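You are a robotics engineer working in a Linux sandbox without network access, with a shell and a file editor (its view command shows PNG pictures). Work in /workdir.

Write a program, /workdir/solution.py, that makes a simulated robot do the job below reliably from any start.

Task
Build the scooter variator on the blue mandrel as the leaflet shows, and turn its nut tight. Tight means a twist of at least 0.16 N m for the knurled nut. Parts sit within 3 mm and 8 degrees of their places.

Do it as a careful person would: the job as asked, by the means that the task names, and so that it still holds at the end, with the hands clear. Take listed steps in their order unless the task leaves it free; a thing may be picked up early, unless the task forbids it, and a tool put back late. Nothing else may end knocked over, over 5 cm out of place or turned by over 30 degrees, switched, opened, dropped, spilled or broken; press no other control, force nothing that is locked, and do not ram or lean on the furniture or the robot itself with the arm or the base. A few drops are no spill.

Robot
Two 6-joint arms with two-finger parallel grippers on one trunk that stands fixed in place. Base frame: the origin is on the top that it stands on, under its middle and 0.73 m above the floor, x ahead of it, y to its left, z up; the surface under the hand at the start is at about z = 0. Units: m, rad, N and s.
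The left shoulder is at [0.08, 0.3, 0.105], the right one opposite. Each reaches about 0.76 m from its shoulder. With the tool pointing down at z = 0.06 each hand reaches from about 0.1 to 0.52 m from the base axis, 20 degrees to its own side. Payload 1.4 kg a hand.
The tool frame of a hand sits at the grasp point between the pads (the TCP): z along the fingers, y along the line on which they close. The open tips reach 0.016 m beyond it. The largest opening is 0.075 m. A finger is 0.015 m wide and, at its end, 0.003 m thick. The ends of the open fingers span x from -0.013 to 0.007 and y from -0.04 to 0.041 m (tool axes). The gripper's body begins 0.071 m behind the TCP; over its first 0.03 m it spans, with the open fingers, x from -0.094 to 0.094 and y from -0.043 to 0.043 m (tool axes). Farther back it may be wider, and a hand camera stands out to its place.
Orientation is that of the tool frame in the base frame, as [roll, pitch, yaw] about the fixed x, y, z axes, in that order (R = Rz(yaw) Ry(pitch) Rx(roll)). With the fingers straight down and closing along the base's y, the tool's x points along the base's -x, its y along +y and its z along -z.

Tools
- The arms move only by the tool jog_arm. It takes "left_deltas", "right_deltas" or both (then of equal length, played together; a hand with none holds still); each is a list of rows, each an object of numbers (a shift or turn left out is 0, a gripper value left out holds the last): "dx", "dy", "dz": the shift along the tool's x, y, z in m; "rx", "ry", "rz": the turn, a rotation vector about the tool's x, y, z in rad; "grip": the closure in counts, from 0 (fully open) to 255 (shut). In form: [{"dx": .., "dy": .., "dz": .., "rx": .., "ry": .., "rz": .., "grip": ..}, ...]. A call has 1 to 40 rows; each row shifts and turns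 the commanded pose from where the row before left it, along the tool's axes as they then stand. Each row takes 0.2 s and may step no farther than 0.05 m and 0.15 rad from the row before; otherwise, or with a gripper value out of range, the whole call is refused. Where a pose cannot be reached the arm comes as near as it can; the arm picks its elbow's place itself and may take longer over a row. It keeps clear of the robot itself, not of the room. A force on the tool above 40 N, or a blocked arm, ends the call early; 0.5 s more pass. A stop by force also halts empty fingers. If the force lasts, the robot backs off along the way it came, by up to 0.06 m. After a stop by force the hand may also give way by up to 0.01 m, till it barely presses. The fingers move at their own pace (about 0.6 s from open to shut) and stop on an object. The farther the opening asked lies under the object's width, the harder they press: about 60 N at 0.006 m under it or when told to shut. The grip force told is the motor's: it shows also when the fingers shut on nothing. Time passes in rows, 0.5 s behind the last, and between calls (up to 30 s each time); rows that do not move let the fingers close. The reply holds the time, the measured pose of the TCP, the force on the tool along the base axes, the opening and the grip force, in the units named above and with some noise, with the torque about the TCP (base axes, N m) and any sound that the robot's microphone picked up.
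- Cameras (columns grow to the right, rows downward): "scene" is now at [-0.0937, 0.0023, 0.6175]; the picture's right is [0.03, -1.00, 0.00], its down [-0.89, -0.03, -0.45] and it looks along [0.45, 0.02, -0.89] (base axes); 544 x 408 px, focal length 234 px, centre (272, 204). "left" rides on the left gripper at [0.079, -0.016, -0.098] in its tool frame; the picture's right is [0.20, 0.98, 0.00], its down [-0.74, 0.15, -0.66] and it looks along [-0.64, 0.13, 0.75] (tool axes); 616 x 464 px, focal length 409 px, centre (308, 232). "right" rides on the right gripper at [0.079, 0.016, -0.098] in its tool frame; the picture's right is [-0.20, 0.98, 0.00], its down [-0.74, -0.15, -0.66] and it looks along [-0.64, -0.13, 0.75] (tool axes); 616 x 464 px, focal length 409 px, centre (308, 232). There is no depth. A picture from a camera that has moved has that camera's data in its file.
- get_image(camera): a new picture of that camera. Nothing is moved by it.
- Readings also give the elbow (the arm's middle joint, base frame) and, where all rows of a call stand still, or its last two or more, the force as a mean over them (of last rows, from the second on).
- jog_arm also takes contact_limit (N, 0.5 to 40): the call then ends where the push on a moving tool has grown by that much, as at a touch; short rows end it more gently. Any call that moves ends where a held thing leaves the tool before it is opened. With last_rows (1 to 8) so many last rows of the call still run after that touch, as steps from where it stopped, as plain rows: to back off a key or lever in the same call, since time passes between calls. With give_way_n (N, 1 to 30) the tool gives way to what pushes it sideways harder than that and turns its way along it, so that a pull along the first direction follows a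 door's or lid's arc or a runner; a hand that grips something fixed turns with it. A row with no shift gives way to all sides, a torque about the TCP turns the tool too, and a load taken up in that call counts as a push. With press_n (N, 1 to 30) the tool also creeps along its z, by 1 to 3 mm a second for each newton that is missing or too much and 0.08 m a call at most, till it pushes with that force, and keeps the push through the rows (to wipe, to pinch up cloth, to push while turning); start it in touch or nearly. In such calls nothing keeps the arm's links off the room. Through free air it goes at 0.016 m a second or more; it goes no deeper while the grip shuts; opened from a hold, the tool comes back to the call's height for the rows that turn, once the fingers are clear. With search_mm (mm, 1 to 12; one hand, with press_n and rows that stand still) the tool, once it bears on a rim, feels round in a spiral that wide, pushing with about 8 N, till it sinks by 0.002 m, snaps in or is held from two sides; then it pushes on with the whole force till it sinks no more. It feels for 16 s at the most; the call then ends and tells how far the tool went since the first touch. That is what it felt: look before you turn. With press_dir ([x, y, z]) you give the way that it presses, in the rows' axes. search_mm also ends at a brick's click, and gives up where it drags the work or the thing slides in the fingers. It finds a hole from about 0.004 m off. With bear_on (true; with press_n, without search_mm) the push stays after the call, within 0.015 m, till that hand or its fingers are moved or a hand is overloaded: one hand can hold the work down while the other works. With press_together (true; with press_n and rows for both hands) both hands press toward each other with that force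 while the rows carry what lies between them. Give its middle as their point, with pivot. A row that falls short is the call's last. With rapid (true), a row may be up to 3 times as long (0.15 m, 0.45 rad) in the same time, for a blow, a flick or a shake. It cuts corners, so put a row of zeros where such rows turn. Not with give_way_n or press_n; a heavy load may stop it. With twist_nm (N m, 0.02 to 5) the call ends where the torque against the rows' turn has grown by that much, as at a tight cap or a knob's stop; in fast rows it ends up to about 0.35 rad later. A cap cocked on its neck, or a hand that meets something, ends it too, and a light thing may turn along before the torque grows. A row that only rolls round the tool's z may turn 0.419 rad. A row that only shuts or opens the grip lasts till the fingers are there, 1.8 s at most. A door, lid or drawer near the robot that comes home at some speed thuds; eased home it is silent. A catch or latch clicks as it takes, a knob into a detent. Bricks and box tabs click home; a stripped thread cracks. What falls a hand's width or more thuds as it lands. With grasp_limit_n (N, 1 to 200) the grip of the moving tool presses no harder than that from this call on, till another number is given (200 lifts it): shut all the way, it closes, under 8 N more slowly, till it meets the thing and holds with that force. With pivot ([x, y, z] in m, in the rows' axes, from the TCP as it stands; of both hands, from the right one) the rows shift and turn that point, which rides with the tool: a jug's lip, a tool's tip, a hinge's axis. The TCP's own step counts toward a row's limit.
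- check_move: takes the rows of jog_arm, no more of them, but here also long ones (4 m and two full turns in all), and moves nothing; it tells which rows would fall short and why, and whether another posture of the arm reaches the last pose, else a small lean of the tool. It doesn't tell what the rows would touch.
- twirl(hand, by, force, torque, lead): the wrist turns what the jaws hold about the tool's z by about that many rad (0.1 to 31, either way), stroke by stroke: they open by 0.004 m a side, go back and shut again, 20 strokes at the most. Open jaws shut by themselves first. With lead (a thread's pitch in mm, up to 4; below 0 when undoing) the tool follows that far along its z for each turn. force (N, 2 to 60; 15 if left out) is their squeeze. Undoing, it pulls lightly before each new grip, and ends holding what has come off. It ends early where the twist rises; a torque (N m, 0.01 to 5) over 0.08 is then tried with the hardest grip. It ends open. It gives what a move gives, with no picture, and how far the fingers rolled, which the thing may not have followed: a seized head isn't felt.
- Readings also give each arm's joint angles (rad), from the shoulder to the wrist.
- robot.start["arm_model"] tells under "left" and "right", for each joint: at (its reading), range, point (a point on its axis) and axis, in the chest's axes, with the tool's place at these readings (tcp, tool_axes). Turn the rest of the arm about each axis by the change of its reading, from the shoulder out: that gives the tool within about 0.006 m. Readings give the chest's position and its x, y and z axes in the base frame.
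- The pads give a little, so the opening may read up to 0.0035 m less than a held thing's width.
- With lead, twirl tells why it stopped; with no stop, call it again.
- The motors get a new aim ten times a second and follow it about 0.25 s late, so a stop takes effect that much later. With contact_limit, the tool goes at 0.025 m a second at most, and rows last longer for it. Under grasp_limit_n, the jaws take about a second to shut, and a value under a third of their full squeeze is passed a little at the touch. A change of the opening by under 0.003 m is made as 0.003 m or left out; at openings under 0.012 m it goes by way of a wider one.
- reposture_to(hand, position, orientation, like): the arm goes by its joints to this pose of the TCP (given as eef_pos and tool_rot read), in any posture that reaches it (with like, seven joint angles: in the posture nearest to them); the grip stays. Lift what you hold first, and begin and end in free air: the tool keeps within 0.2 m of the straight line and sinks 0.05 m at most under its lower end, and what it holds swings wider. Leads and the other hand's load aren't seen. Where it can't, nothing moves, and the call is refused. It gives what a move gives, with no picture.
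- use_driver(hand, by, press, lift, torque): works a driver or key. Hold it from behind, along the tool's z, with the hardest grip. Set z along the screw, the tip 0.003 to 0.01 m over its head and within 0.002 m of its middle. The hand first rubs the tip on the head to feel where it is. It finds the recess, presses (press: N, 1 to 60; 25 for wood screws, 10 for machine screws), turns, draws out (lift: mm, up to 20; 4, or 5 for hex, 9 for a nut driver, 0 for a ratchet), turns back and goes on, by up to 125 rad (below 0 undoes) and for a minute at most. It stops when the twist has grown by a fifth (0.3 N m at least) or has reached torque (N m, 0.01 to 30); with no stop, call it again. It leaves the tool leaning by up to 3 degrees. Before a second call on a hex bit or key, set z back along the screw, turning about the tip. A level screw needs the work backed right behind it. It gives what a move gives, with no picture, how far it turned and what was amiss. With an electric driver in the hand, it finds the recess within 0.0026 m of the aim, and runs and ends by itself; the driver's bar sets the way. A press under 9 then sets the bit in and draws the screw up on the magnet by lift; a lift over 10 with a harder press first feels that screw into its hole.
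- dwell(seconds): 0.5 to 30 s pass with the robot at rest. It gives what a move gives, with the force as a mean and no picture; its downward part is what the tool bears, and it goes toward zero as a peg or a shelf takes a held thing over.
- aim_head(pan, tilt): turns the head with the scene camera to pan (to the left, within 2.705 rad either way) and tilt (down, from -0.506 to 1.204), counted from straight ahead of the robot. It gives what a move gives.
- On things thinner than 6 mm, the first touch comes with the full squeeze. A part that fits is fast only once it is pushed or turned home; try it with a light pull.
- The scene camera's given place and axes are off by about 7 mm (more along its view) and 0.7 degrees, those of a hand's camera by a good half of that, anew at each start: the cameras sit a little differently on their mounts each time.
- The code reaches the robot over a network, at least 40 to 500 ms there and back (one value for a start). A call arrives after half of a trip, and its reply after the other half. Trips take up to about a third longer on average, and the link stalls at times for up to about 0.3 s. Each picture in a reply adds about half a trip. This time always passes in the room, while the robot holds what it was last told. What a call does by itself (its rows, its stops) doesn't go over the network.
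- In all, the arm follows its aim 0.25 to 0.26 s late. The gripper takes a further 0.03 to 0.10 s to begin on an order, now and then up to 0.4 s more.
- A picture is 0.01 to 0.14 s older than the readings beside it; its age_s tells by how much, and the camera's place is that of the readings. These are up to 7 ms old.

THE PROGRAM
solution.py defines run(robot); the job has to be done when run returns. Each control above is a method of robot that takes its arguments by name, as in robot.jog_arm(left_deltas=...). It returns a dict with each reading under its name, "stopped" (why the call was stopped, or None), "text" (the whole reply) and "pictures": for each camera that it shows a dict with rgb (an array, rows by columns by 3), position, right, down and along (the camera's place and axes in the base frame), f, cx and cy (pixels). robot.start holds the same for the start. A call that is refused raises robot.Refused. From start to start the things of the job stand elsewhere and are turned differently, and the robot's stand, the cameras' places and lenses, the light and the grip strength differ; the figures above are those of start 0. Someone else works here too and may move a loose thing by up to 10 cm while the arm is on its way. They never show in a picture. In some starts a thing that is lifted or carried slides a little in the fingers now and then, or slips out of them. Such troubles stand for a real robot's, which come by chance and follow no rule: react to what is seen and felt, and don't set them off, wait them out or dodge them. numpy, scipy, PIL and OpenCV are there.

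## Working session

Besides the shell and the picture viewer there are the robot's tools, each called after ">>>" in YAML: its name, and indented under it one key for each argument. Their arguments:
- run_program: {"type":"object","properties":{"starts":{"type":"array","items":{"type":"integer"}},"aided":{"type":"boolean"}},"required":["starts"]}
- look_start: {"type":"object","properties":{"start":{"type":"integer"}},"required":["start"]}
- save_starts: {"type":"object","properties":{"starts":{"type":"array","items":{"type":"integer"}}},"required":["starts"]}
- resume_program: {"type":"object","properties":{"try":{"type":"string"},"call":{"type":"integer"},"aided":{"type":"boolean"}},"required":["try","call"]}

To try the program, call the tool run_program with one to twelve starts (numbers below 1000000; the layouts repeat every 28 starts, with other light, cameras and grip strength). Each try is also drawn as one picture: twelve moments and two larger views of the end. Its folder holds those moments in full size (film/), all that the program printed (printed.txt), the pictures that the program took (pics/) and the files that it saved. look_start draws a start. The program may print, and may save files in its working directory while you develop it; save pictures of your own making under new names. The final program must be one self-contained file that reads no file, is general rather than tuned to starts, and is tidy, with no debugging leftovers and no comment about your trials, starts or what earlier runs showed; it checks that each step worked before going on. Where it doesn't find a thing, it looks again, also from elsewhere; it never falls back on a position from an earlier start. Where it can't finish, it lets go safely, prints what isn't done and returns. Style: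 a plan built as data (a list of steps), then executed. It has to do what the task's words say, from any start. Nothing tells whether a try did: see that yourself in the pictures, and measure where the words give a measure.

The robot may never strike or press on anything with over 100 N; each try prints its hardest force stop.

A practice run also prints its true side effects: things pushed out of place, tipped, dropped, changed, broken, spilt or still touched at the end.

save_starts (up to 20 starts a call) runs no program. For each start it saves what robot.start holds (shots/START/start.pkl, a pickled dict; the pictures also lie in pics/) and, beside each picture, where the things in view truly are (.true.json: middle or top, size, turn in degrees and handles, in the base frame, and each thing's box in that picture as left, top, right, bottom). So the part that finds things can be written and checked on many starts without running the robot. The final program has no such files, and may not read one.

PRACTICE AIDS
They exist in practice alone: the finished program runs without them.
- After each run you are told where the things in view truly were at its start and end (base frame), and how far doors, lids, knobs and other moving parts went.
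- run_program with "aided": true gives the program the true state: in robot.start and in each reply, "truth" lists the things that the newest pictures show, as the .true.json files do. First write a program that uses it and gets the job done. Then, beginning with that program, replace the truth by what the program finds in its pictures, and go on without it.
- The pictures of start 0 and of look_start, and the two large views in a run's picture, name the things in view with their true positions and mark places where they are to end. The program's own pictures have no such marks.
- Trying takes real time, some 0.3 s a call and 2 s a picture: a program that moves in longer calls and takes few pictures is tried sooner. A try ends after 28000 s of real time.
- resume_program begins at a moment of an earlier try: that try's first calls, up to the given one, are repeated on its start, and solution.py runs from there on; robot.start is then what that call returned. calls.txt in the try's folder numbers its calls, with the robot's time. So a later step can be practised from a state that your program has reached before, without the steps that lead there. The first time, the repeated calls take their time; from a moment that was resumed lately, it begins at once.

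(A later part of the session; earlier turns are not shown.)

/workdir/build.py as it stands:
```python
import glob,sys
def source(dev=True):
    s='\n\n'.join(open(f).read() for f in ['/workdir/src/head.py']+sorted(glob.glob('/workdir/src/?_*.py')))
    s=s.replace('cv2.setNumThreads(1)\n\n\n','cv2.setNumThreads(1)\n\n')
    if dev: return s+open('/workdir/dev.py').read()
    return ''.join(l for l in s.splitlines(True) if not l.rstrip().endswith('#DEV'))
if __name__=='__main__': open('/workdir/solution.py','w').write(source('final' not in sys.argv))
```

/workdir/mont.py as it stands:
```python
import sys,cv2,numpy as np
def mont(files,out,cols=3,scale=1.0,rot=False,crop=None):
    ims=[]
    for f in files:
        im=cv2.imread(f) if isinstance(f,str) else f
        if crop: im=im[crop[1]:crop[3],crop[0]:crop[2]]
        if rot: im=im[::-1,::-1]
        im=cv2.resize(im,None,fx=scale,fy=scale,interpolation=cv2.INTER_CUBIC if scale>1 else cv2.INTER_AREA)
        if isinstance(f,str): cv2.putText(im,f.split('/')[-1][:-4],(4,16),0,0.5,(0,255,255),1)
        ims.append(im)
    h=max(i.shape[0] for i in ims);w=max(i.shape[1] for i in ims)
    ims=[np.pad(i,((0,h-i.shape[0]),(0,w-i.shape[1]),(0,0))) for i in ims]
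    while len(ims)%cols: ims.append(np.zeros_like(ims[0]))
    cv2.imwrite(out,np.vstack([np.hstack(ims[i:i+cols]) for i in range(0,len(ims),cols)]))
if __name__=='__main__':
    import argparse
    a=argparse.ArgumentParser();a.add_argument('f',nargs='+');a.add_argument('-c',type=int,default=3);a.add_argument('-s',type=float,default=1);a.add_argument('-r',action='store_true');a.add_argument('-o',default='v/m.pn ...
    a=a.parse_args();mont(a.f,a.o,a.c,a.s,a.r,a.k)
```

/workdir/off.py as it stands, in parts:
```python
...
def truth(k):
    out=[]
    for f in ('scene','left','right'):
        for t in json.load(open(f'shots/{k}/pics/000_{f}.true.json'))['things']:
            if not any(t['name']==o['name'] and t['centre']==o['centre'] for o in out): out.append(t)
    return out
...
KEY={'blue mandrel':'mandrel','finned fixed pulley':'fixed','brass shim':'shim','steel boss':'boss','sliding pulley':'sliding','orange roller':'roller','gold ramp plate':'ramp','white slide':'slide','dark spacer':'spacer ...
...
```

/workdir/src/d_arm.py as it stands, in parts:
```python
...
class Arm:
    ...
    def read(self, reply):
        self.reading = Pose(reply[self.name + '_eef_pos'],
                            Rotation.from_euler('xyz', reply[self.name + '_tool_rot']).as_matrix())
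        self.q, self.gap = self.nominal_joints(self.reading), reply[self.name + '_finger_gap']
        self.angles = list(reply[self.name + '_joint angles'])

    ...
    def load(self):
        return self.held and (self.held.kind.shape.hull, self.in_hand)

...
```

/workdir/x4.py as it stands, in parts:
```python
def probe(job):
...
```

```bash
cd /workdir && cat src/g_fit.py src/b_shape.py; cat dev.py; cat pl.py; cat ed.py
```

```text
# ---------------------------------------------------------------- fitting shapes to pictures

LEVEL = np.eye(3)[:2]


def freedom(shift, turn, axes=np.eye(3)):
    """How far a pose may be off along (mm) and about (degrees) these axes, as the columns of a matrix of twists."""
    return np.kron(np.eye(2), axes) * np.r_[np.multiply(shift, MM), np.multiply(turn, DEG)]


def nudge_about(pose, twist, pivot):
    return Pose(pivot).nudged(twist) @ pose.shifted(-pivot)


def visible_edges(shape, pose, view, screens, margin=0.7 * MM):
    """The shape's edge points and tangents, in its own frame, that the view shows past the screens (shape, pose)."""
    points, tangents = shape.outline(pose.inv()(view.camera.p))
    seen = view.shows(pose(points), margin)
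    for screen, place in screens:
        seen[seen] = ~screen.hides(place.inv()(pose(points[seen])), place.inv()(view.camera.p))
    seen &= norm(np.cross(tangents, unit(points - pose.inv()(view.camera.p)))) > 0.2
    return points[seen], tangents[seen]


def in_picture(view, pose, points, tangents):
    pixels = view.project(pose(points))
    return pixels, unit((view.project(pose(points + 1e-4 * tangents)) - pixels)[:, ::-1] * [1e3, -1e3])


def screens_before(shape, pose, view, screens):
    """Those of the screens that may hide something of the shape."""
    middle, size = pose(shape.middle), shape.radius + shape.height / 2
    return [(screen, place) for screen, place in screens
            if screen.hull.hides(place.inv()([middle]), place.inv()(view.camera.p), size)[0]]


def search(shape, poses, views, reach, screens=(), axes=LEVEL):
    """Shifts the poses along two axes, within reach, to where their edges fit well; gives these poses, the best first."""
    step = np.clip(reach / 9, 0.6 * MM, max(1.2 * MM, shape.radius / 12))
    line = step * np.arange(-round(reach / step), round(reach / step) + 1)
    shifts = np.array(list(itertools.product(line, line))) @ axes
    sums, counts = np.zeros((len(poses), len(shifts))), np.zeros(len(poses))
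    middle = poses[0](shape.middle)
    for view in views:
        moves = view.project(middle + shifts) - view.project(middle)
        edges = Edges(view, np.concatenate([pose(shape.hull.corners) for pose in poses]), abs(moves).max() + 6)
        field = edges.softened(max(0.5, 0.45 * step * view.f / norm(middle - view.camera.p)))
        near, outlined = screens_before(shape, poses[0], view, screens), None
        for k, pose in enumerate(poses):
            if outlined is None or norm(pose.p - outlined.p) > 5 * MM or (pose.R * outlined.R).sum() < 2.985:
                outlined, (points, tangents) = pose, visible_edges(shape, pose, view, near, min(reach / 2, 2 * MM))
            every = len(points) // 300 + 1
            if len(points):
                pixels, normals = in_picture(view, pose, points[::every], tangents[::every])
                sums[k] += every * edges.sample(field, pixels[:, None] + moves, normals)[0].sum(0)
                counts[k] += len(points)
    scores = sums / (counts + 0.3 * counts.max() + 1)[:, None]
    peaks = scores == ndimage.maximum_filter(scores.reshape(-1, len(line), len(line)), (1, 5, 5)).reshape(scores.shape)
    return [poses[k].shifted(shifts[j]) for k, j in np.argwhere(peaks)[np.argsort(-scores[peaks])[:8]]]


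Fit = namedtuple('Fit', 'pose score count')


def fit(shape, pose, views, free, screens=(), reaches=(4, 3, 2, 2, 1.5, 1.5), guess=None):
    """Moves the pose, as far as it is free, till the shape's edges lie on those in the pictures.

    With several views, each may also be a little off by itself. The guess, if given, is the middle of the freedom.
    """
    pivot, guess = (guess or pose)(shape.middle), guess or pose
    values = np.zeros(6 + 2 * len(views))
    values[:6] = np.linalg.lstsq(free, pose.shifted(-pivot) @ Pose(guess.inv()(pivot)) - Pose(R=guess.R), 1e-6)[0]
    edges = [Edges(view, pose(shape.hull.corners), 20) for view in views]
    near = [screens_before(shape, pose, view, screens) for view in views]
    slack = 1.2 * (len(views) > 1)
    for turn, reach in enumerate(reaches):
        if turn % 3 == 0:
            seen = [visible_edges(shape, pose, view, screens) for view, screens in zip(views, near)]
        matrix, vector, qualities = np.eye(len(values)), -values, []
        for k, (view, (points, tangents)) in enumerate(zip(views, seen)):
            if len(points):
                own = np.r_[:6, 6 + 2 * k, 7 + 2 * k]
                pixels, normals = in_picture(view, pose, points, tangents)
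                miss, quality = edges[k].nearest(pixels + slack * values[own[6:]], normals, reach)
                local = (pose(points) - view.camera.p) @ view.camera.R
                pull = np.c_[normals, -(normals * local[:, :2]).sum(1) / local[:, 2]] * view.f / local[:, 2:]
                pull = pull @ view.camera.R.T
                slopes = np.c_[np.c_[pull, np.cross(pose(points) - pose(shape.middle), pull)] @ free, slack * normals]
                weighted = slopes.T * quality / (1 + (2 * miss / reach) ** 2)
                matrix[np.ix_(own, own)] += weighted @ slopes
                vector[own] += weighted @ miss
                qualities.append(quality)
        values = values + np.linalg.solve(matrix, vector)
        pose = nudge_about(guess, free @ values[:6], pivot)
    qualities = np.concatenate([[], *qualities])
    return Fit(pose, qualities.sum() / (len(qualities) + 10), len(qualities))


def locate(shape, poses, views, reach, free, screens=(), axes=LEVEL, count=4, **options):
    """The best of the fits that begin at the likeliest shifts of these poses."""
    return max((fit(shape, pose, views, free, screens, **options)
                for pose in search(shape, poses, views, reach, screens, axes)[:count]), key=lambda found: found.score)
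class Shape:
    """A solid that lies between a lower and an upper height map, with its sharp edges.

    It is built from turned profiles and prisms that are given in mm; it works in m.
    """

    CELL = 0.25

    def __init__(self, reach):
        self.reach = reach
        self.grid = np.arange(-reach, reach + self.CELL, self.CELL, dtype=np.float32)
        self.low = np.full((len(self.grid),) * 2, 1e3, np.float32)
        self.high = -self.low
        self.points, self.tangents = np.zeros((0, 3)), np.zeros((0, 3))
        self.flanks = []
        self.spacing = max(0.9, reach / 25)

    def _fill(self, inside, low, high):
        kernel = np.ones((3, 3))
        self.low = np.minimum(self.low, cv2.dilate(np.float32(np.where(inside, low, 1e3)), kernel))
        self.high = np.maximum(self.high, cv2.erode(np.float32(np.where(inside, high, -1e3)), kernel))

    def _edge(self, points, tangents):
        self.points = np.r_[self.points, points * MM]
        self.tangents = np.r_[self.tangents, unit(tangents) + 0 * points]

    def _line(self, a, b):
        a, b = np.array(a, float), np.array(b, float)
        count = max(1, round(norm(b - a) / self.spacing))
        self._edge(a + (b - a) * ((np.arange(count) + 0.5) / count)[:, None], b - a)

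    def circle(self, radius, z):
        x, y = ring(radius, max(30, round(2 * np.pi * radius / self.spacing))).T
        self._edge(np.c_[x, y, z + 0 * x], np.c_[-y, x, 0 * x])
        return self

    def turned(self, *profile):
        """Adds a solid of revolution; the profile lists (radius, lower z, upper z) from the inside out."""
        radius, low, high = np.array(profile, float).T
        r = np.hypot(self.grid[:, None], self.grid)
        self._fill((r >= radius[0]) & (r <= radius[-1]), np.interp(r, radius, low), np.interp(r, radius, high))
        for z, outward in ((low, -1), (high, 1)):
            steps = np.c_[np.diff(radius), np.diff(z)]
            slope = np.r_[outward * np.pi / 2, bearing(steps), -outward * np.pi / 2]
            moves = np.r_[True, norm(steps) > 0, True]
            for k in np.flatnonzero(moves[:-1]):
                following = slope[k + 1 + np.argmax(moves[k + 1:])]
                if radius[k] > 0 and abs(following - slope[k]) > 0.4:
                    self.circle(radius[k], z[k])
            self.flanks += [(radius[k], z[k], z[k + 1]) for k in range(len(steps))
                            if steps[k, 0] == 0 and outward * steps[k, 1] < 0]
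        self.flanks.append((radius[-1], low[-1], high[-1]))
        return self

    def traced(self, *paths):
        """Adds edges along these paths and along their mirror images on the other side of the x axis."""
        for path, side in itertools.product(paths, (1, -1)):
            for a, b in zip(path, path[1:]):
                self._line(np.multiply(a, (1, side, 1)), np.multiply(b, (1, side, 1)))
        return self

    def prism(self, outline, low, high, turns=1, first=0.0, edges=True):
        """Adds copies round the z axis of an upright prism; its faces may slope (one height per corner)."""
        outline = np.array(outline, float)
        low, high = low + 0 * outline[:, 0], high + 0 * outline[:, 0]
        for turn in range(turns):
            xy = outline @ rot_z(first + 2 * np.pi * turn / turns)[:2, :2].T
            inside = np.zeros(self.low.shape, np.uint8)
            cv2.fillPoly(inside, [np.round((xy[:, ::-1] + self.reach) / self.CELL * 16).astype(np.int32)], 1, shift=4)
            planes = np.linalg.lstsq(np.c_[xy, np.ones(len(xy))], np.c_[low, high], rcond=None)[0].T
            self._fill(inside, *(a * self.grid[:, None] + b * self.grid + c for a, b, c in planes))
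            for k in range(len(xy) * edges):
                for z in (low, high):
                    self._line([*xy[k - 1], z[k - 1]], [*xy[k], z[k]])
                if angle_between(xy[k - 1] - xy[k - 2], xy[k] - xy[k - 1]) > 0.5:
                    self._line([*xy[k - 1], low[k - 1]], [*xy[k - 1], high[k - 1]])
        return self

    def done(self):
        """Derives the solid's size, its middle, a hull round it and points all over its skin."""
        self.radius, self.height = norm(self.points[:, :2]).max(), self.points[:, 2].max()
        self.middle = self.height / 2 * UP
        self.hull = Hull(drum(self.radius / MM, (0, self.height / MM)))
        every = max(6, self.reach // 4)
        z = np.arange(0.5, self.height / MM, every * self.CELL)
        solid = (self.low[::every, ::every, None] < z) & (z < self.high[::every, ::every, None])
        i, j, k = np.nonzero(solid & ~ndimage.binary_erosion(solid))
        self.skin = np.r_[self.points, np.c_[self.grid[i * every], self.grid[j * every], z[k]] * MM]
        return self

    def contains(self, points):
        mm = points / MM
        cell = np.clip(((mm[..., :2] + self.reach) / self.CELL + 0.5).astype(int), 0, len(self.grid) - 1)
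        i, j = cell[..., 0], cell[..., 1]
        return (mm[..., 2] > self.low[i, j] + 0.3) & (mm[..., 2] < self.high[i, j] - 0.3)

    def hides(self, points, eye):
        """Tells which points this solid hides from the eye; all in its own frame."""
        hidden = self.hull.hides(points, eye, 0.0)
        points = points[hidden]
        rays = unit(eye - points)
        size = np.hypot(self.radius, self.height / 2)
        nearest = ((self.middle - points) * rays).sum(1)
        begin = np.maximum(nearest - size, 0.8 * MM)
        along = begin[:, None] + (nearest + size - begin)[:, None] * np.linspace(0, 1, 64) ** 1.5
        hidden[hidden] = self.contains(points[:, None] + along[..., None] * rays[:, None]).any(1)
        return hidden

    def outline(self, eye):
        """The edge points and tangents that are seen from the eye, with the silhouettes of round flanks."""
        points, tangents = [self.points], [self.tangents]
        for radius, a, b in self.flanks:
            if norm(eye[:2]) > 1.3 * radius * MM and abs(b - a) > 2:
                z = np.arange(min(a, b) + 0.7, max(a, b) - 0.3, self.spacing)
                for side in (-1, 1):
                    at = bearing(eye) + side * np.arccos(radius * MM / norm(eye[:2]))
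                    points.append(np.c_[radius * np.cos(at) + 0 * z, radius * np.sin(at) + 0 * z, z] * MM)
                    tangents.append(np.tile(UP, (len(z), 1)))
        points, tangents = np.concatenate(points), np.concatenate(tangents)
        seen = ~self.hides(points, eye)
        return points[seen], tangents[seen]


class Barrel(Shape):
    """A convex solid that is known by its silhouette, and by the rings on an end that faces the eye."""

    def outline(self, eye):
        points, tangents = super().outline(eye)
        across = unit(np.cross(tangents, eye - points))
        sides = self.points @ across.T - (points * across).sum(1)
        telling = np.minimum(sides.max(0), -sides.min(0)) < 0.08 * MM
        telling |= (norm(points[:, :2]) < 0.8 * self.radius) & (abs(unit(eye - self.middle)[2]) > 0.45)
        return points[telling], tangents[telling]


def box(x0, x1, half_width):
    return [(x0, -half_width), (x1, -half_width), (x1, half_width), (x0, half_width)]


def slotted(x0, x1, half_width, slot_from, half_slot):
    return [(x0, -half_width), (x1, -half_width), (x1, -half_slot), (slot_from, -half_slot),
            (slot_from, half_slot), (x1, half_slot), (x1, half_width), (x0, half_width)]


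def notched_disc(radius, notch_from, half_notch):
    outline = []
    for k in range(3):
        arc = np.linspace(np.arcsin(half_notch / radius), 2 * np.pi / 3 - np.arcsin(half_notch / radius), 20)
        corners = [(notch_from, -half_notch), (notch_from, half_notch), *(radius * np.c_[np.cos(arc), np.sin(arc)])]
        outline += list(np.array(corners) @ rot_z(2 * np.pi * k / 3)[:2, :2].T)
    return outline


# ================= development harness (not in the final file)
import pickle, sys, time, io, os
np.set_printoptions(precision=1, suppress=True, linewidth=220)
_LOG = []
def note(*a):
    with open('notes.txt', 'a') as f: print(f'[{_R.n if _R else 0} {_R.clock if _R else 0:.0f}]', *a, file=f)
_R = None
def joints(tag, arm, *a):
    if _R:
        with open('joints.pkl', 'ab') as f: pickle.dump((tag, _R.n, arm.name, arm.q, arm.command, bool(arm.held) and arm.held.kind.name, *a), f)
class _P(pickle.Pickler):
    def persistent_id(self, o):
        if isinstance(o, _Robot): return 'robot'
        if type(o).__name__ == 'Kind': return 'kind:' + o.name
        if isinstance(o, type) and globals().get(o.__name__) is o: return 'class:' + o.__name__
    def reducer_override(self, o):
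        if globals().get(type(o).__name__) is type(o) and type(o).__name__ in ('Pose', 'Arm', 'View', 'Part', 'Bench', 'Builder', 'Grid'):
            return object.__new__, (type(o),), o.__dict__
        return NotImplemented
class _U(pickle.Unpickler):
    def persistent_load(self, k):
        if k == 'robot': return _R
        if k.startswith('kind:'): return [x for x in globals().values() if type(x).__name__ == 'Kind' and x.name == k[5:]][0]
        return globals()[k[6:]]
def dump(name, o):
    with open(name + '.pkl', 'wb') as f: _P(f).dump(o)
def undump(path):
    with open(path, 'rb') as f: return _U(f).load()
class _Robot:
    def __init__(s, r): s.r, s.start, s.Refused, s.n, s.clock, s.truth = r, r.start, r.Refused, 0, 0, None
    def __getattr__(s, k):
        def call(**kw):
            s.n += 1
            o = getattr(s.r, k)(**kw); s.clock = o.get('clock', s.clock); s.last = o
            if o.get('truth'): s.truth = o['truth']
            tail = o['text'].split('head pan')[-1].split('\n', 1)[1:] if 'head pan' in o['text'] else [o['text'][:80]]
            with open('texts.txt', 'a') as f: print(s.n, s.clock, k, o['text'].split('clock')[0][:300].replace('\n', ' | ') if 'clock' in o['text'] else '', '||', ''.join(tail)[:400].replace('\n', ' | '), [x for x in o['text'].split('\n') if 'sound' in x or 'heard' in x] or '', file=f)
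            return o
        return call
import json, glob
CFG = json.load(open('/workdir/cfg.json')) if os.path.exists('/workdir/cfg.json') else {}
def start_number(): return int(os.getcwd().split('start')[-1].split('_')[0])
def cached(job):
    path = f'/workdir/cache/{start_number()}.pkl'
    if not CFG.get('cache') or not os.path.exists(path): return False
    arms, job.bench, job.middle = undump(path); job.grid = Grid((-0.05, job.middle - 0.45), (0.72, 0.85), 2 * MM)
    for a, b in zip(job.arms, arms): a.offsets, a.shift, a.mount, a.bench_tint = b.offsets, b.shift, b.mount, b.bench_tint
    for p in job.bench.parts: p.staged = False
    job.begin_stack()
    return True
def checkpoint(job, number):
    if number == 0:
        job.first = 0
        if CFG.get('resume'):
            job = undump('/workdir/runs/' + CFG['resume']); _R.n = job.calls
            for a in job.arms: a.read(_R.start) if 'left_eef_pos' in _R.start else 0
    elif number > job.first:
        job.first, job.calls = number, _R.n; dump(f'job{number}_call{_R.n}', job)
    if number >= job.first: note('=====', number, PLAN[number].name)
    return None if number > CFG.get('last', 99) else job
def overlay(view, shape, pose, screens=(), zoom=300, pad=14):
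    uv = view.project(pose(shape.hull.corners)); lo = np.clip(uv.min(0) - pad, 0, view.size - 30).astype(int); hi = np.clip(uv.max(0) + pad, lo + 30, view.size).astype(int)
    im = view.rgb[lo[1]:hi[1], lo[0]:hi[0], ::-1]; im = (255 * (im / max(120, np.percentile(im, 99.5))).clip(0, 1) ** .7).astype(np.uint8); z = zoom / max(im.shape[:2]); im = cv2.resize(im, None, fx=z, fy=z, interpolation=cv2.INTER_CUBIC)
    for u in (view.project(pose(visible_edges(shape, pose, view, screens)[0])) - lo + .5) * z - .5: cv2.circle(im, tuple(np.round(u * 4).astype(int)), 3, (255, 0, 255), -1, cv2.LINE_AA, 2)
    return im[::-1, ::-1].copy()
def show(tag, view, thing, found, screens=(), before=None):
    shape = thing.kind.shape if hasattr(thing, 'kind') else thing; before = before or thing.pose; name = thing.kind.name if hasattr(thing, 'kind') else ''
    d = np.r_[(found.pose(shape.middle) - before(shape.middle)) * 1e3, (found.pose - before)[3:] / DEG]
    if tag == 'hold': d = np.r_[d[:3] @ view.tool.R, d[3:] @ view.tool.R]
    note(tag, name, round(found.score, 2), found.count, d)
    if not _R: return
    os.makedirs('ov', exist_ok=True); im = overlay(view, shape, found.pose, screens, 380); cv2.putText(im, f'{_R.n} {tag} {found.score:.2f}', (3, 14), 0, .5, (0, 255, 255)); cv2.imwrite(f'ov/{_R.n:04d}_{tag}.jpg', im)
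    if CFG.get('views'): dump(f'ov/{_R.n:04d}_{tag}', (view, thing if name else None, found.pose, before))
    for t in (_R.truth or []) if name and tag != 'stack' else []:
        if name in t['name'] and 'rest' not in t['name'] and norm(found.pose(shape.middle) - t['centre']) < .03: note('   truth', (found.pose(shape.middle) - t['centre']) * 1e3, 'tilt', t['tilt'], round(angle_between(found.pose.R[:, 2], UP) / DEG, 1), 'yaw', t['yaw'], round(found.pose.yaw / DEG, 1))
_run = run
def run(robot):
    global _R
    _R = _Robot(robot); t = time.time()
    try: _run(_R)
    except Exception:
        import traceback; note(traceback.format_exc()); raise
ATTEMPTS = CFG.get('attempts', ATTEMPTS)
"offline planning check: python pl.py K..."
exec(open('off.py').read())
def job_for(k):
    j=object.__new__(Builder); arms,j.bench,j.middle=undump(f'cache/{k}.pkl'); j.arms=j.left,j.right=arms
    for a in arms: a.mishaps=[];a.held=None;a.lag=USUAL_LAG
    for p in j.bench.parts: p.staged=False
    j.begin_stack(); return j
if __name__=='__main__':
  for k in map(int,sys.argv[1:]):
    j=job_for(k); out=[]; t=time.time()
    for kind in [FIXED_PULLEY,SHIM,BOSS,SLIDING_PULLEY]+[ROLLER]*6+[RAMP_PLATE]+[SLIDE]*3+[SPACER,NUT]:
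        tag=''
        if 1:
            def fake(part,choices,turn,along):
                global tag
                if not j.turning_hold(part,choices,turn).tool: tag+='t!'; return False
                for o in along: o.pose=j.turned(o.pose,turn)
                tag+='t'; return True
            j.turn=fake
            if kind not in SEATS: j.bring_seat_in_reach(kind)
        def stage(part,grip=None):
            global tag
            f=part.kind is not FIXED_PULLEY and j.staging_plan(part,grip)
            if not f: tag+='x'; return False
            tag+='s'+f[0].name[0]+('' if part.kind is kind else '('+part.kind.name+')'); part.pose=part.kind.settled(f[1].place.part); part.staged=True; return True
        j.stage=stage
        if kind in (FIXED_PULLEY,SLIDING_PULLEY): j.make_room()
        try:
            part,plan=j.prepare(kind,j.goal(kind)); part.pose=plan.place.part; out.append(f'{kind.name[:5]} {tag}{plan.cost:.1f}'+(f'^{plan.place.spare*1e3:.0f}' if plan.place.spare else ''))
        except Trouble as e:
            part=j.bench.all(kind,False)[0]; part.pose=j.seats(kind)[0]; out.append(f'{kind.name[:5]} {tag} NONE')
        part.fitted=True
    print(k,round(time.time()-t),' | '.join(out),flush=True)
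import os
def _p(path): return path if path.endswith('.py') else '/workdir/src/'+path+'.py'
def sub(path,a,b):
    path=_p(path);s=open(path).read();assert s.count(a)==1,(path,a,s.count(a));open(path,'w').write(s.replace(a,b))
def between(path,a,b,new):
    path=_p(path);s=open(path).read();assert s.count(a)==1,(path,a,s.count(a));i=s.index(a);j=s.index(b,i+1) if b else len(s);open(path,'w').write(s[:i]+new+s[j:])
```

```bash
cd /workdir && cat src/e_view.py | head -140; cat x4.py; ls runs/018*; head -c 1500 runs/018_start*/notes.txt
```

```text
# ---------------------------------------------------------------- pictures

FAINT_EDGE = 0.03 ** 2


def camera_pose(picture):
    axes = np.c_[picture['right'], picture['down'], picture['along']]
    return Pose(picture['position'], Rotation.from_matrix(axes).as_matrix())


def fade(x, none, full):
    return np.clip((x - none) / (full - none), 0, 1)


def tint(rgb):
    """Red over green, green over blue, and the brightness; all as logarithms."""
    return cv2.transform(cv2.log(np.float32(rgb) + 6), np.array([[1, -1, 0], [0, 1, -1], [1 / 3] * 3]))


COLOURS = dict(
    bench=lambda red, yellow, light: (fade(abs(red - 0.25 * yellow), 0.11, 0.06) * fade(abs(yellow - 0.08), 0.26, 0.17)
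                                      * fade(abs(light + 0.15), 0.95, 0.75)),
    grey=lambda red, yellow, light: fade(red, -0.08, -0.16) * fade(abs(yellow + 0.19), 0.26, 0.16),
    white=lambda red, yellow, light: fade(red, -0.05, -0.12) * fade(abs(yellow + 0.1), 0.25, 0.15) * fade(light, 0, 0.4),
    gold=lambda red, yellow, light: fade(yellow - 1.3 * red, 0.2, 0.33) * fade(red, 0.3, 0.2),
    wood=lambda red, yellow, light: fade(abs(red - 0.25 * yellow), 0.11, 0.06) * fade(light + 2 * yellow, 0.2, 0.45),
    orange=lambda red, yellow, light: fade(red, 0.18, 0.35),
    blue=lambda red, yellow, light: fade(yellow + red, -0.65, -0.9))


class View:
    """A picture with the true pose of its camera; a hand's picture also knows the arm's readings."""

    def __init__(self, picture, arm=None):
        self.rgb, self.f = np.asarray(picture['rgb'], np.uint8), picture['f']
        self.centre = np.array([picture['cx'], picture['cy']]) - 0.5
        self.size = np.array(self.rgb.shape[1::-1])
        self.camera, self.arm = camera_pose(picture), arm
        self.bench_tint = arm and arm.bench_tint
        if arm:
            self.q, self.gap = arm.q, arm.gap
            self.place(arm.pose(self.q))

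    def place(self, tool):
        self.tool, self.camera = tool, tool @ self.arm.mount

    def project(self, points):
        local = (points - self.camera.p) @ self.camera.R
        return self.f * local[..., :2] / np.maximum(local[..., 2:], 0.01) + self.centre

    def rays(self, pixels):
        """Unit rays through these pixels, in the camera's axes."""
        return unit(np.c_[(pixels - self.centre) / self.f, np.ones(len(pixels))])

    def fingers(self):
        """The hulls of the fingers with their poses; one finger is the mirror image of the other."""
        return [(hull, self.tool @ Pose([0, side * self.gap / 2, 0], np.diag([1, side, 1])))
                for side in (1, -1) for hull in (FINGER_TIP, FINGER)] if self.arm else []

    def shows(self, points, margin=0.7 * MM):
        """Tells which points lie in the picture and are not behind the fingers."""
        pixels = self.project(points)
        seen = (pixels > 3).all(1) & (pixels < self.size * [1, 0.82 if self.arm else 1] - 4).all(1)
        for hull, pose in self.fingers():
            seen &= ~hull.hides(pose.inv()(points), pose.inv()(self.camera.p), margin)
        return seen

    def clear_pixels(self):
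        """A mask of the pixels that show nothing of the hand."""
        mask = np.ones(self.rgb.shape[:2], np.uint8)
        for hull, pose in self.fingers():
            cv2.fillConvexPoly(mask, cv2.convexHull(self.project(pose(hull.corners)).astype(np.int32)), 0)
            mask[int(0.84 * self.size[1]):] = 0
        return cv2.erode(mask, np.ones((21, 21)))

    def colours(self, *names):
        """How much each pixel has these colours, which are judged against the bench's."""
        channels = [channel - bench for channel, bench in zip(cv2.split(tint(cv2.blur(self.rgb, (3, 3)))), self.bench_tint)]
        return [COLOURS[name](*channels) for name in names]

    def tint_at(self, points):
        column, row = self.project(points[self.shows(points)]).round().astype(int).T
        return tint(self.rgb)[row, column]

    def from_above(self, image, grid, height):
        """The image as it falls on a level grid at this height."""
        to_camera = self.camera.R.T @ np.c_[[0, grid.cell, 0], [grid.cell, 0, 0], [*grid.corner, height] - self.camera.p]
        to_pixels = np.array([[self.f, 0, self.centre[0]], [0, self.f, self.centre[1]], [0, 0, 1]]) @ to_camera
        warped = cv2.warpPerspective(image, to_pixels, grid.shape[::-1], flags=cv2.INTER_LINEAR | cv2.WARP_INVERSE_MAP)
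        rows, columns = np.ogrid[:grid.shape[0], :grid.shape[1]]
        return warped * (to_camera[2, 0] * columns + to_camera[2, 2] > -to_camera[2, 1] * rows)


class Grid:
    """Level cells over a stretch of the bench."""

    def __init__(self, corner, size, cell):
        self.corner, self.cell, self.shape = np.array(corner), cell, tuple(int(s / cell) for s in size)
        self.xy = self.corner + cell * np.dstack(np.indices(self.shape))


class Edges:
    """The strength and the direction of the edges in a piece of a picture."""

    def __init__(self, view, points, margin):
        pixels = view.project(points)
        self.corner = np.clip(pixels.min(0) - margin, 0, view.size - 8).astype(int)
        far = np.clip(pixels.max(0) + margin, self.corner + 8, view.size).astype(int)
        piece = cv2.GaussianBlur(np.float32(view.rgb[self.corner[1]:far[1], self.corner[0]:far[0]]), (0, 0), 0.6)
        light = 8 * (cv2.GaussianBlur(piece.mean(-1), (0, 0), 3) + 40)
        x, y = cv2.Sobel(piece, -1, 1, 0), cv2.Sobel(piece, -1, 0, 1)
        tensor = np.dstack([(x * x - y * y).sum(-1), 2 * (x * y).sum(-1), (x * x + y * y).sum(-1)])
        self.tensor = tensor / light[..., None] ** 2

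    def sample(self, image, pixels, normals):
        """The part of the image's edges that runs across the normals, and its last channel."""
        x, y = normals.T[..., None]
        values = cv2.remap(image, np.float32(pixels - self.corner), None, cv2.INTER_LINEAR)
        return values[..., 0] * (x * x - y * y) + values[..., 1] * 2 * x * y, values[..., 2]

    def softened(self, blur):
        return cv2.GaussianBlur(self.tensor / (self.tensor[..., 2:] + 2 * FAINT_EDGE), (0, 0), blur)

    def nearest(self, pixels, normals, reach):
        """How far along its normal each pixel is from a fitting edge, and how good that edge is."""
        steps = np.arange(-reach - 0.5, reach + 0.6, 0.5)
        across, total = self.sample(self.tensor, pixels[:, None] + steps[:, None] * normals[:, None], normals)
        strength = np.sqrt(np.maximum(across + total, 0))
        before, here, after = (strength[:, :-2], strength[:, 1:-1], strength[:, 2:])
        quality = (here > before) * (here >= after) * np.maximum(across / (total + FAINT_EDGE), 0)[:, 1:-1] ** 2
        quality = quality * np.exp(-(1.2 * steps[1:-1] / reach) ** 2)
        rows, best = np.arange(len(pixels)), quality.argmax(1)
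        around = np.clip(best[:, None] + np.arange(-1, 4), 0, len(steps) - 1)
        peak = strength[rows[:, None], around]
        peak = np.maximum(peak - 0.6 * peak[:, 2:3], 0) + 1e-9
        return (peak * steps[around]).sum(1) / peak.sum(1), quality[rows, best]

def probe(job):
    out=[]
    def test(arm,tool):
        q=arm.joints(tool)
        if arm.leeway(q)<0: return None
        up=arm.joints(tool.raised(0.12))
        rows=[]; last=arm.nominal(arm.command)
        for a in ([up] if arm.leeway(up)>0 else [])+[q]:
            n=arm.nominal(a); rows.append(dict(zip(('dx','dy','dz','rx','ry','rz'),(last.inv()@n-Pose()).tolist()))); last=n
        t=job.robot.check_move(**{arm.name+'_deltas':rows})['text']
        out.append((arm.name,q,len(rows),t)); return t
    rng=np.random.default_rng(1)
    for arm in job.arms:
        n=0
        while n<330:
            c=[(0.06,0.3),(0.06,-0.3),(0,0)][rng.integers(3)]
            a=rng.uniform(-2,2); p=np.r_[c+rng.uniform(.06,.2)*np.array([np.cos(a),np.sin(a)]),rng.uniform(0.02,0.04)]
            if p[1]*arm.side<-0.3: continue
            R=rot_z(bearing(p-arm.base)+rng.uniform(-1.6,1.6))@rot_y(-rng.uniform(-.5,.7))@DOWN
            if test(arm,Pose(p,R)) is not None: n+=1
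    pickle.dump(out,open('probe.pkl','wb'))
PLAN[1:]=[Step('probe',probe,())]
calls.txt
film
film.png
job1_call16.pkl
joints.pkl
notes.txt
pics
printed.txt
probe.pkl
solution.py
texts.txt
[0 0] ===== 0 find the parts
[4 4] fingers left 0.8 [ 4.   3.1 -2.2]
[12 14] fingers right 0.85 [-2.5 -1.5  5.1]
[16 20] ===== 1 probe
[678 62] cpu 3 real 207 MB 128
```

```bash
cd /workdir && cat > t1.py <<'E'
exec(open('off.py').read())
import collections
out=pickle.load(open(glob.glob('runs/018_start*/probe.pkl')[0],'rb'))
c=collections.Counter(t[:230].split('\n')[0].translate(str.maketrans('','','0123456789')) for _,_,_,t in out)
for k,v in c.most_common(8): print(v,k)
print([t for _,_,_,t in out if 'no clear' in t][0])
E
timeout 100 python t1.py; cat off.py | head -40
```

```text
166 every row is in reach
62 left hand would fall short: row  (row : joint  at its end ( is at the shoulder); short by . m and . rad; another posture of the arm reaches the last pose)
61 right hand would fall short: row ,  (row : joint  at its end ( is at the shoulder); short by . m and . rad; another posture of the arm reaches the last pose)
56 right hand would fall short: row  (row : joint  at its end ( is at the shoulder); short by . m and . rad; another posture of the arm reaches the last pose)
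31 left hand would fall short: row ,  (row : joint  at its end ( is at the shoulder); short by . m and . rad; another posture of the arm reaches the last pose)
26 left hand would fall short: row  (row : the arm would meet the robot's body; short by . m and . rad; no clear posture reaches the last pose from here)
25 right hand would fall short: row  (row : the arm would meet the robot's body; short by . m and . rad; no clear posture reaches the last pose from here)
19 right hand would fall short: row  (row : joint  at its end ( is at the shoulder); short by . m and . rad; no clear posture reaches the last pose from here)
left hand would fall short: row 1, 2 (row 1: joint 4 at its end (1 is at the shoulder); short by 0.369 m and 0.698 rad; no clear posture reaches the last pose from here; it does with the tool turned by [-0.192, 0.175, -0.017] rad about the base axes)
import build,json,glob,time,sys
exec(build.source())
from mont import mont
STARTS=[0,2,5,8,9,11,13,15,17,22,23,27]
def truth(k):
    out=[]
    for f in ('scene','left','right'):
        for t in json.load(open(f'shots/{k}/pics/000_{f}.true.json'))['things']:
            if not any(t['name']==o['name'] and t['centre']==o['centre'] for o in out): out.append(t)
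    return out
def cal(k): return undump(f'runs/008_start{k}/cal.pkl')
KEY={'blue mandrel':'mandrel','finned fixed pulley':'fixed','brass shim':'shim','steel boss':'boss','sliding pulley':'sliding','orange roller':'roller','gold ramp plate':'ramp','white slide':'slide','dark spacer':'spacer','knurled nut':'nut'}
def true_pose(t):
    k=KEY[t['name']];c=np.array(t['centre']);y=t['yaw']*DEG;z=t['foot_top_z']
    if k=='roller' and z[1]-z[0]>.017: return Pose(c,rot_z(y)@rot_x(np.pi/2))@Pose([0,0,-.0075])
    return Pose([c[0],c[1],z[0]],rot_z(y+(30*DEG if k in('sliding','ramp') else 0)))
def over(view,items,zoom=300,pad=10,screens=()):
    uv=np.concatenate([view.project(p(s.hull.corners)) for s,p in items]);lo=np.clip(uv.min(0)-pad,0,view.size-10).astype(int);hi=np.clip(uv.max(0)+pad,lo+10,view.size).astype(int)
    im=view.rgb[lo[1]:hi[1],lo[0]:hi[0],::-1];im=(255*(im/max(120,np.percentile(im,99.5))).clip(0,1)**.75).astype(np.uint8);z=zoom/max(im.shape[:2]);im=cv2.resize(im,None,fx=z,fy=z,interpolation=cv2.INTER_CUBIC)
    for s,p in items:
        pts,_=visible_edges(s,p,view,[(a,b) for a,b in list(items)+list(screens) if b is not p])
        for u in (view.project(p(pts))-lo+.5)*z-.5: cv2.circle(im,tuple(np.round(u*4).astype(int)),3,(255,0,255),-1,cv2.LINE_AA,2)
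    return im
def tune(make,par,steps,cases,free,rounds=3,reaches=(2,1.5,1.5)):
    "cases: [pose, views, screens]"
    def score(par,keep=False):
        s=make(**par);tot=0;n=0
        for c in cases:
            f=fit(s,c[0],c[1],free,c[2],reaches);tot+=f.score*f.count;n+=f.count
            if keep: c[0]=f.pose
        return tot/n
    best=score(par,True)
    for r in range(rounds):
        for k,st in steps.items():
            for d in (st/2**r,-st/2**r):
                while True:
                    p2={**par,k:round(par[k]+d,2)};s=score(p2)
                    if s<=best: break
                    best,par=s,p2
        best=score(par,True);print(round(best,3),par)
```

```bash
cd /workdir && cat u18.py; ls shots; python mont.py shots/17/pics/000_scene.png shots/22/pics/000_scene.png shots/0/pics/000_scene.png shots/13/pics/000_scene.png -c 2 -s 1.2
```

```text
exec(open('off.py').read())
ims=[]
lut=cv2.applyColorMap(np.arange(256,dtype=np.uint8)[None],cv2.COLORMAP_JET)[0]
def draw(b):
    im=np.zeros((400,560,3),np.uint8)
    px=lambda p:(np.clip(((0.75-p[...,1])*400).astype(int),0,557),np.clip(((0.8-p[...,0])*400).astype(int),0,397))
    o=b.obstacles(); o=o[np.argsort(o[:,2])]
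    for pts,col in ((b.ground,(60,40,0)),(o,lut[np.clip(o[:,2]/.25*255,0,255).astype(int)])):
        x,y=px(pts)
        for i in range(3):
            for j in range(3): im[y+i,x+j]=col
    for y in np.arange(-.6,.7,.1): cv2.putText(im,f'{y:.1f}',(int((0.75-y)*400)-10,395),0,.3,(255,255,255))
    for x in np.arange(0,.8,.1): cv2.putText(im,f'{x:.1f}',(0,int((0.8-x)*400)),0,.3,(255,255,255))
    return im
if __name__=='__main__':
  for k in (17,22,5,27):
    arms,b,middle=undump(f'cache/{k}.pkl'); print(k,middle); im=draw(b)
    if k==17: cv2.circle(im,(int((.75+.404)*400),int((.8-.324)*400)),5,(255,255,255),1)
    ims.append(im)
  cv2.imwrite('v/map.png',np.vstack([np.hstack(ims[:2]),np.hstack(ims[2:])]))
  for k in STARTS:
    print(k,[(t['name'],t['centre'],t.get('foot_top_z')) for t in truth(k) if t['name'] not in KEY and t.get('foot_top_z',[0,0])[1]>0.06],[t['centre'][1] for t in truth(k) if 'mandrel' in t['name']])
0
1
10
11
12
13
14
15
16
17
18
19
2
20
21
22
23
24
25
26
27
3
4
5
6
7
8
9
```

View /workdir/v/m.png

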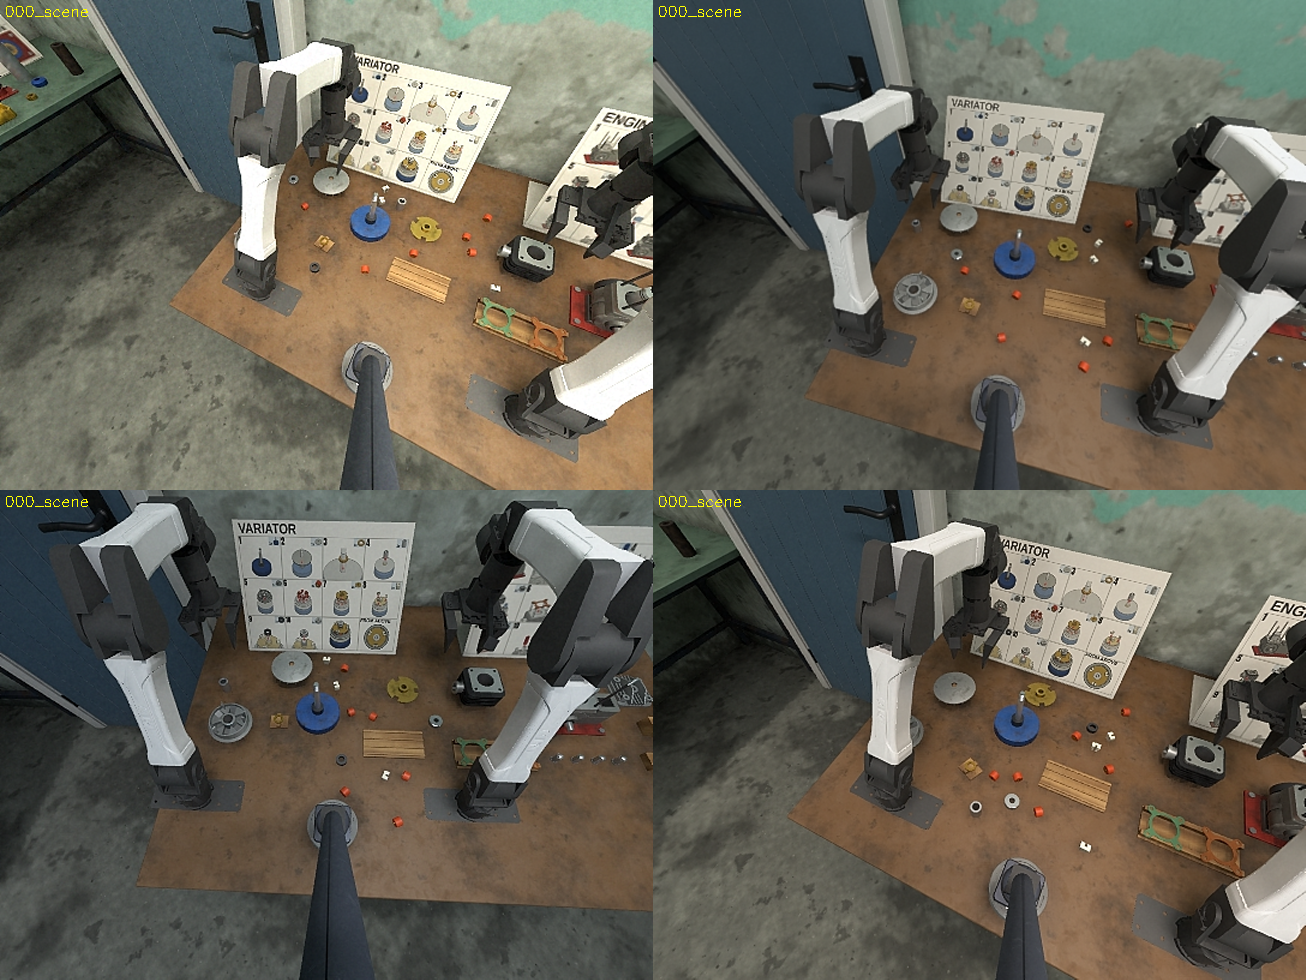

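```bash
cd /workdir && cat > t1.py <<'E'
exec(open('off.py').read())
names=set()
for k in range(28):
    T=truth(k); m=[t['centre'] for t in T if 'mandrel' in t['name']]
    if not m: print(k,'no mandrel'); continue
    m=np.array(m[0]); kit=np.array([t['centre'] for t in T if t['name'] in KEY])
    print(k,m[:2].round(2)*100,'kit dy min',round((kit[:,1]-m[1]).min(),2),[(t['name'][:12],round(t['centre'][0],2),round(t['centre'][1]-m[1],2),t['foot_top_z'][1]) for t in T if t['name'] not in KEY and t.get('foot_top_z',[0,0])[1]>0.06 and 'leaf' not in t['name']])
E
timeout 100 python t1.py
```

```text
0 [28.  4.] kit dy min -0.22 []
1 [33.  6.] kit dy min -0.34 []
2 [32. 34.] kit dy min -0.3 []
3 [33.  5.] kit dy min -0.3 [('black finned', 0.4, np.float64(-0.4), 0.068)]
4 [35.  2.] kit dy min -0.27 [('black finned', 0.4, np.float64(-0.37), 0.068)]
5 [32. 10.] kit dy min -0.34 []
6 [31.  2.] kit dy min -0.28 []
7 [34.  5.] kit dy min -0.31 []
8 [28.  9.] kit dy min -0.25 []
9 [35. 14.] kit dy min -0.26 [('black finned', 0.4, np.float64(-0.39), 0.068)]
10 [29. 12.] kit dy min -0.26 []
11 [32. 45.] kit dy min -0.3 []
12 [30. 13.] kit dy min -0.27 [('black finned', 0.4, np.float64(-0.38), 0.068)]
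13 [34. 13.] kit dy min -0.24 []
14 [30. 11.] kit dy min -0.28 [('black finned', 0.4, np.float64(-0.36), 0.068)]
15 [37. 14.] kit dy min -0.35 []
16 [33.  5.] kit dy min -0.33 [('black finned', 0.4, np.float64(-0.4), 0.068)]
17 [35. 13.] kit dy min -0.34 []
18 [33. 12.] kit dy min -0.27 []
19 [34. 15.] kit dy min -0.34 [('black finned', 0.4, np.float64(-0.4), 0.068)]
20 [34. 14.] kit dy min -0.3 []
21 [37.  4.] kit dy min -0.33 []
22 [35.  2.] kit dy min -0.31 []
23 [33.  4.] kit dy min -0.35 [('black finned', 0.4, np.float64(-0.39), 0.068)]
24 [33. 15.] kit dy min -0.3 []
25 [34.  5.] kit dy min -0.29 []
26 [32.  4.] kit dy min -0.33 [('black finned', 0.4, np.float64(-0.4), 0.068)]
27 [38. -0.] kit dy min -0.31 [('black finned', 0.4, np.float64(-0.35), 0.068)]
```

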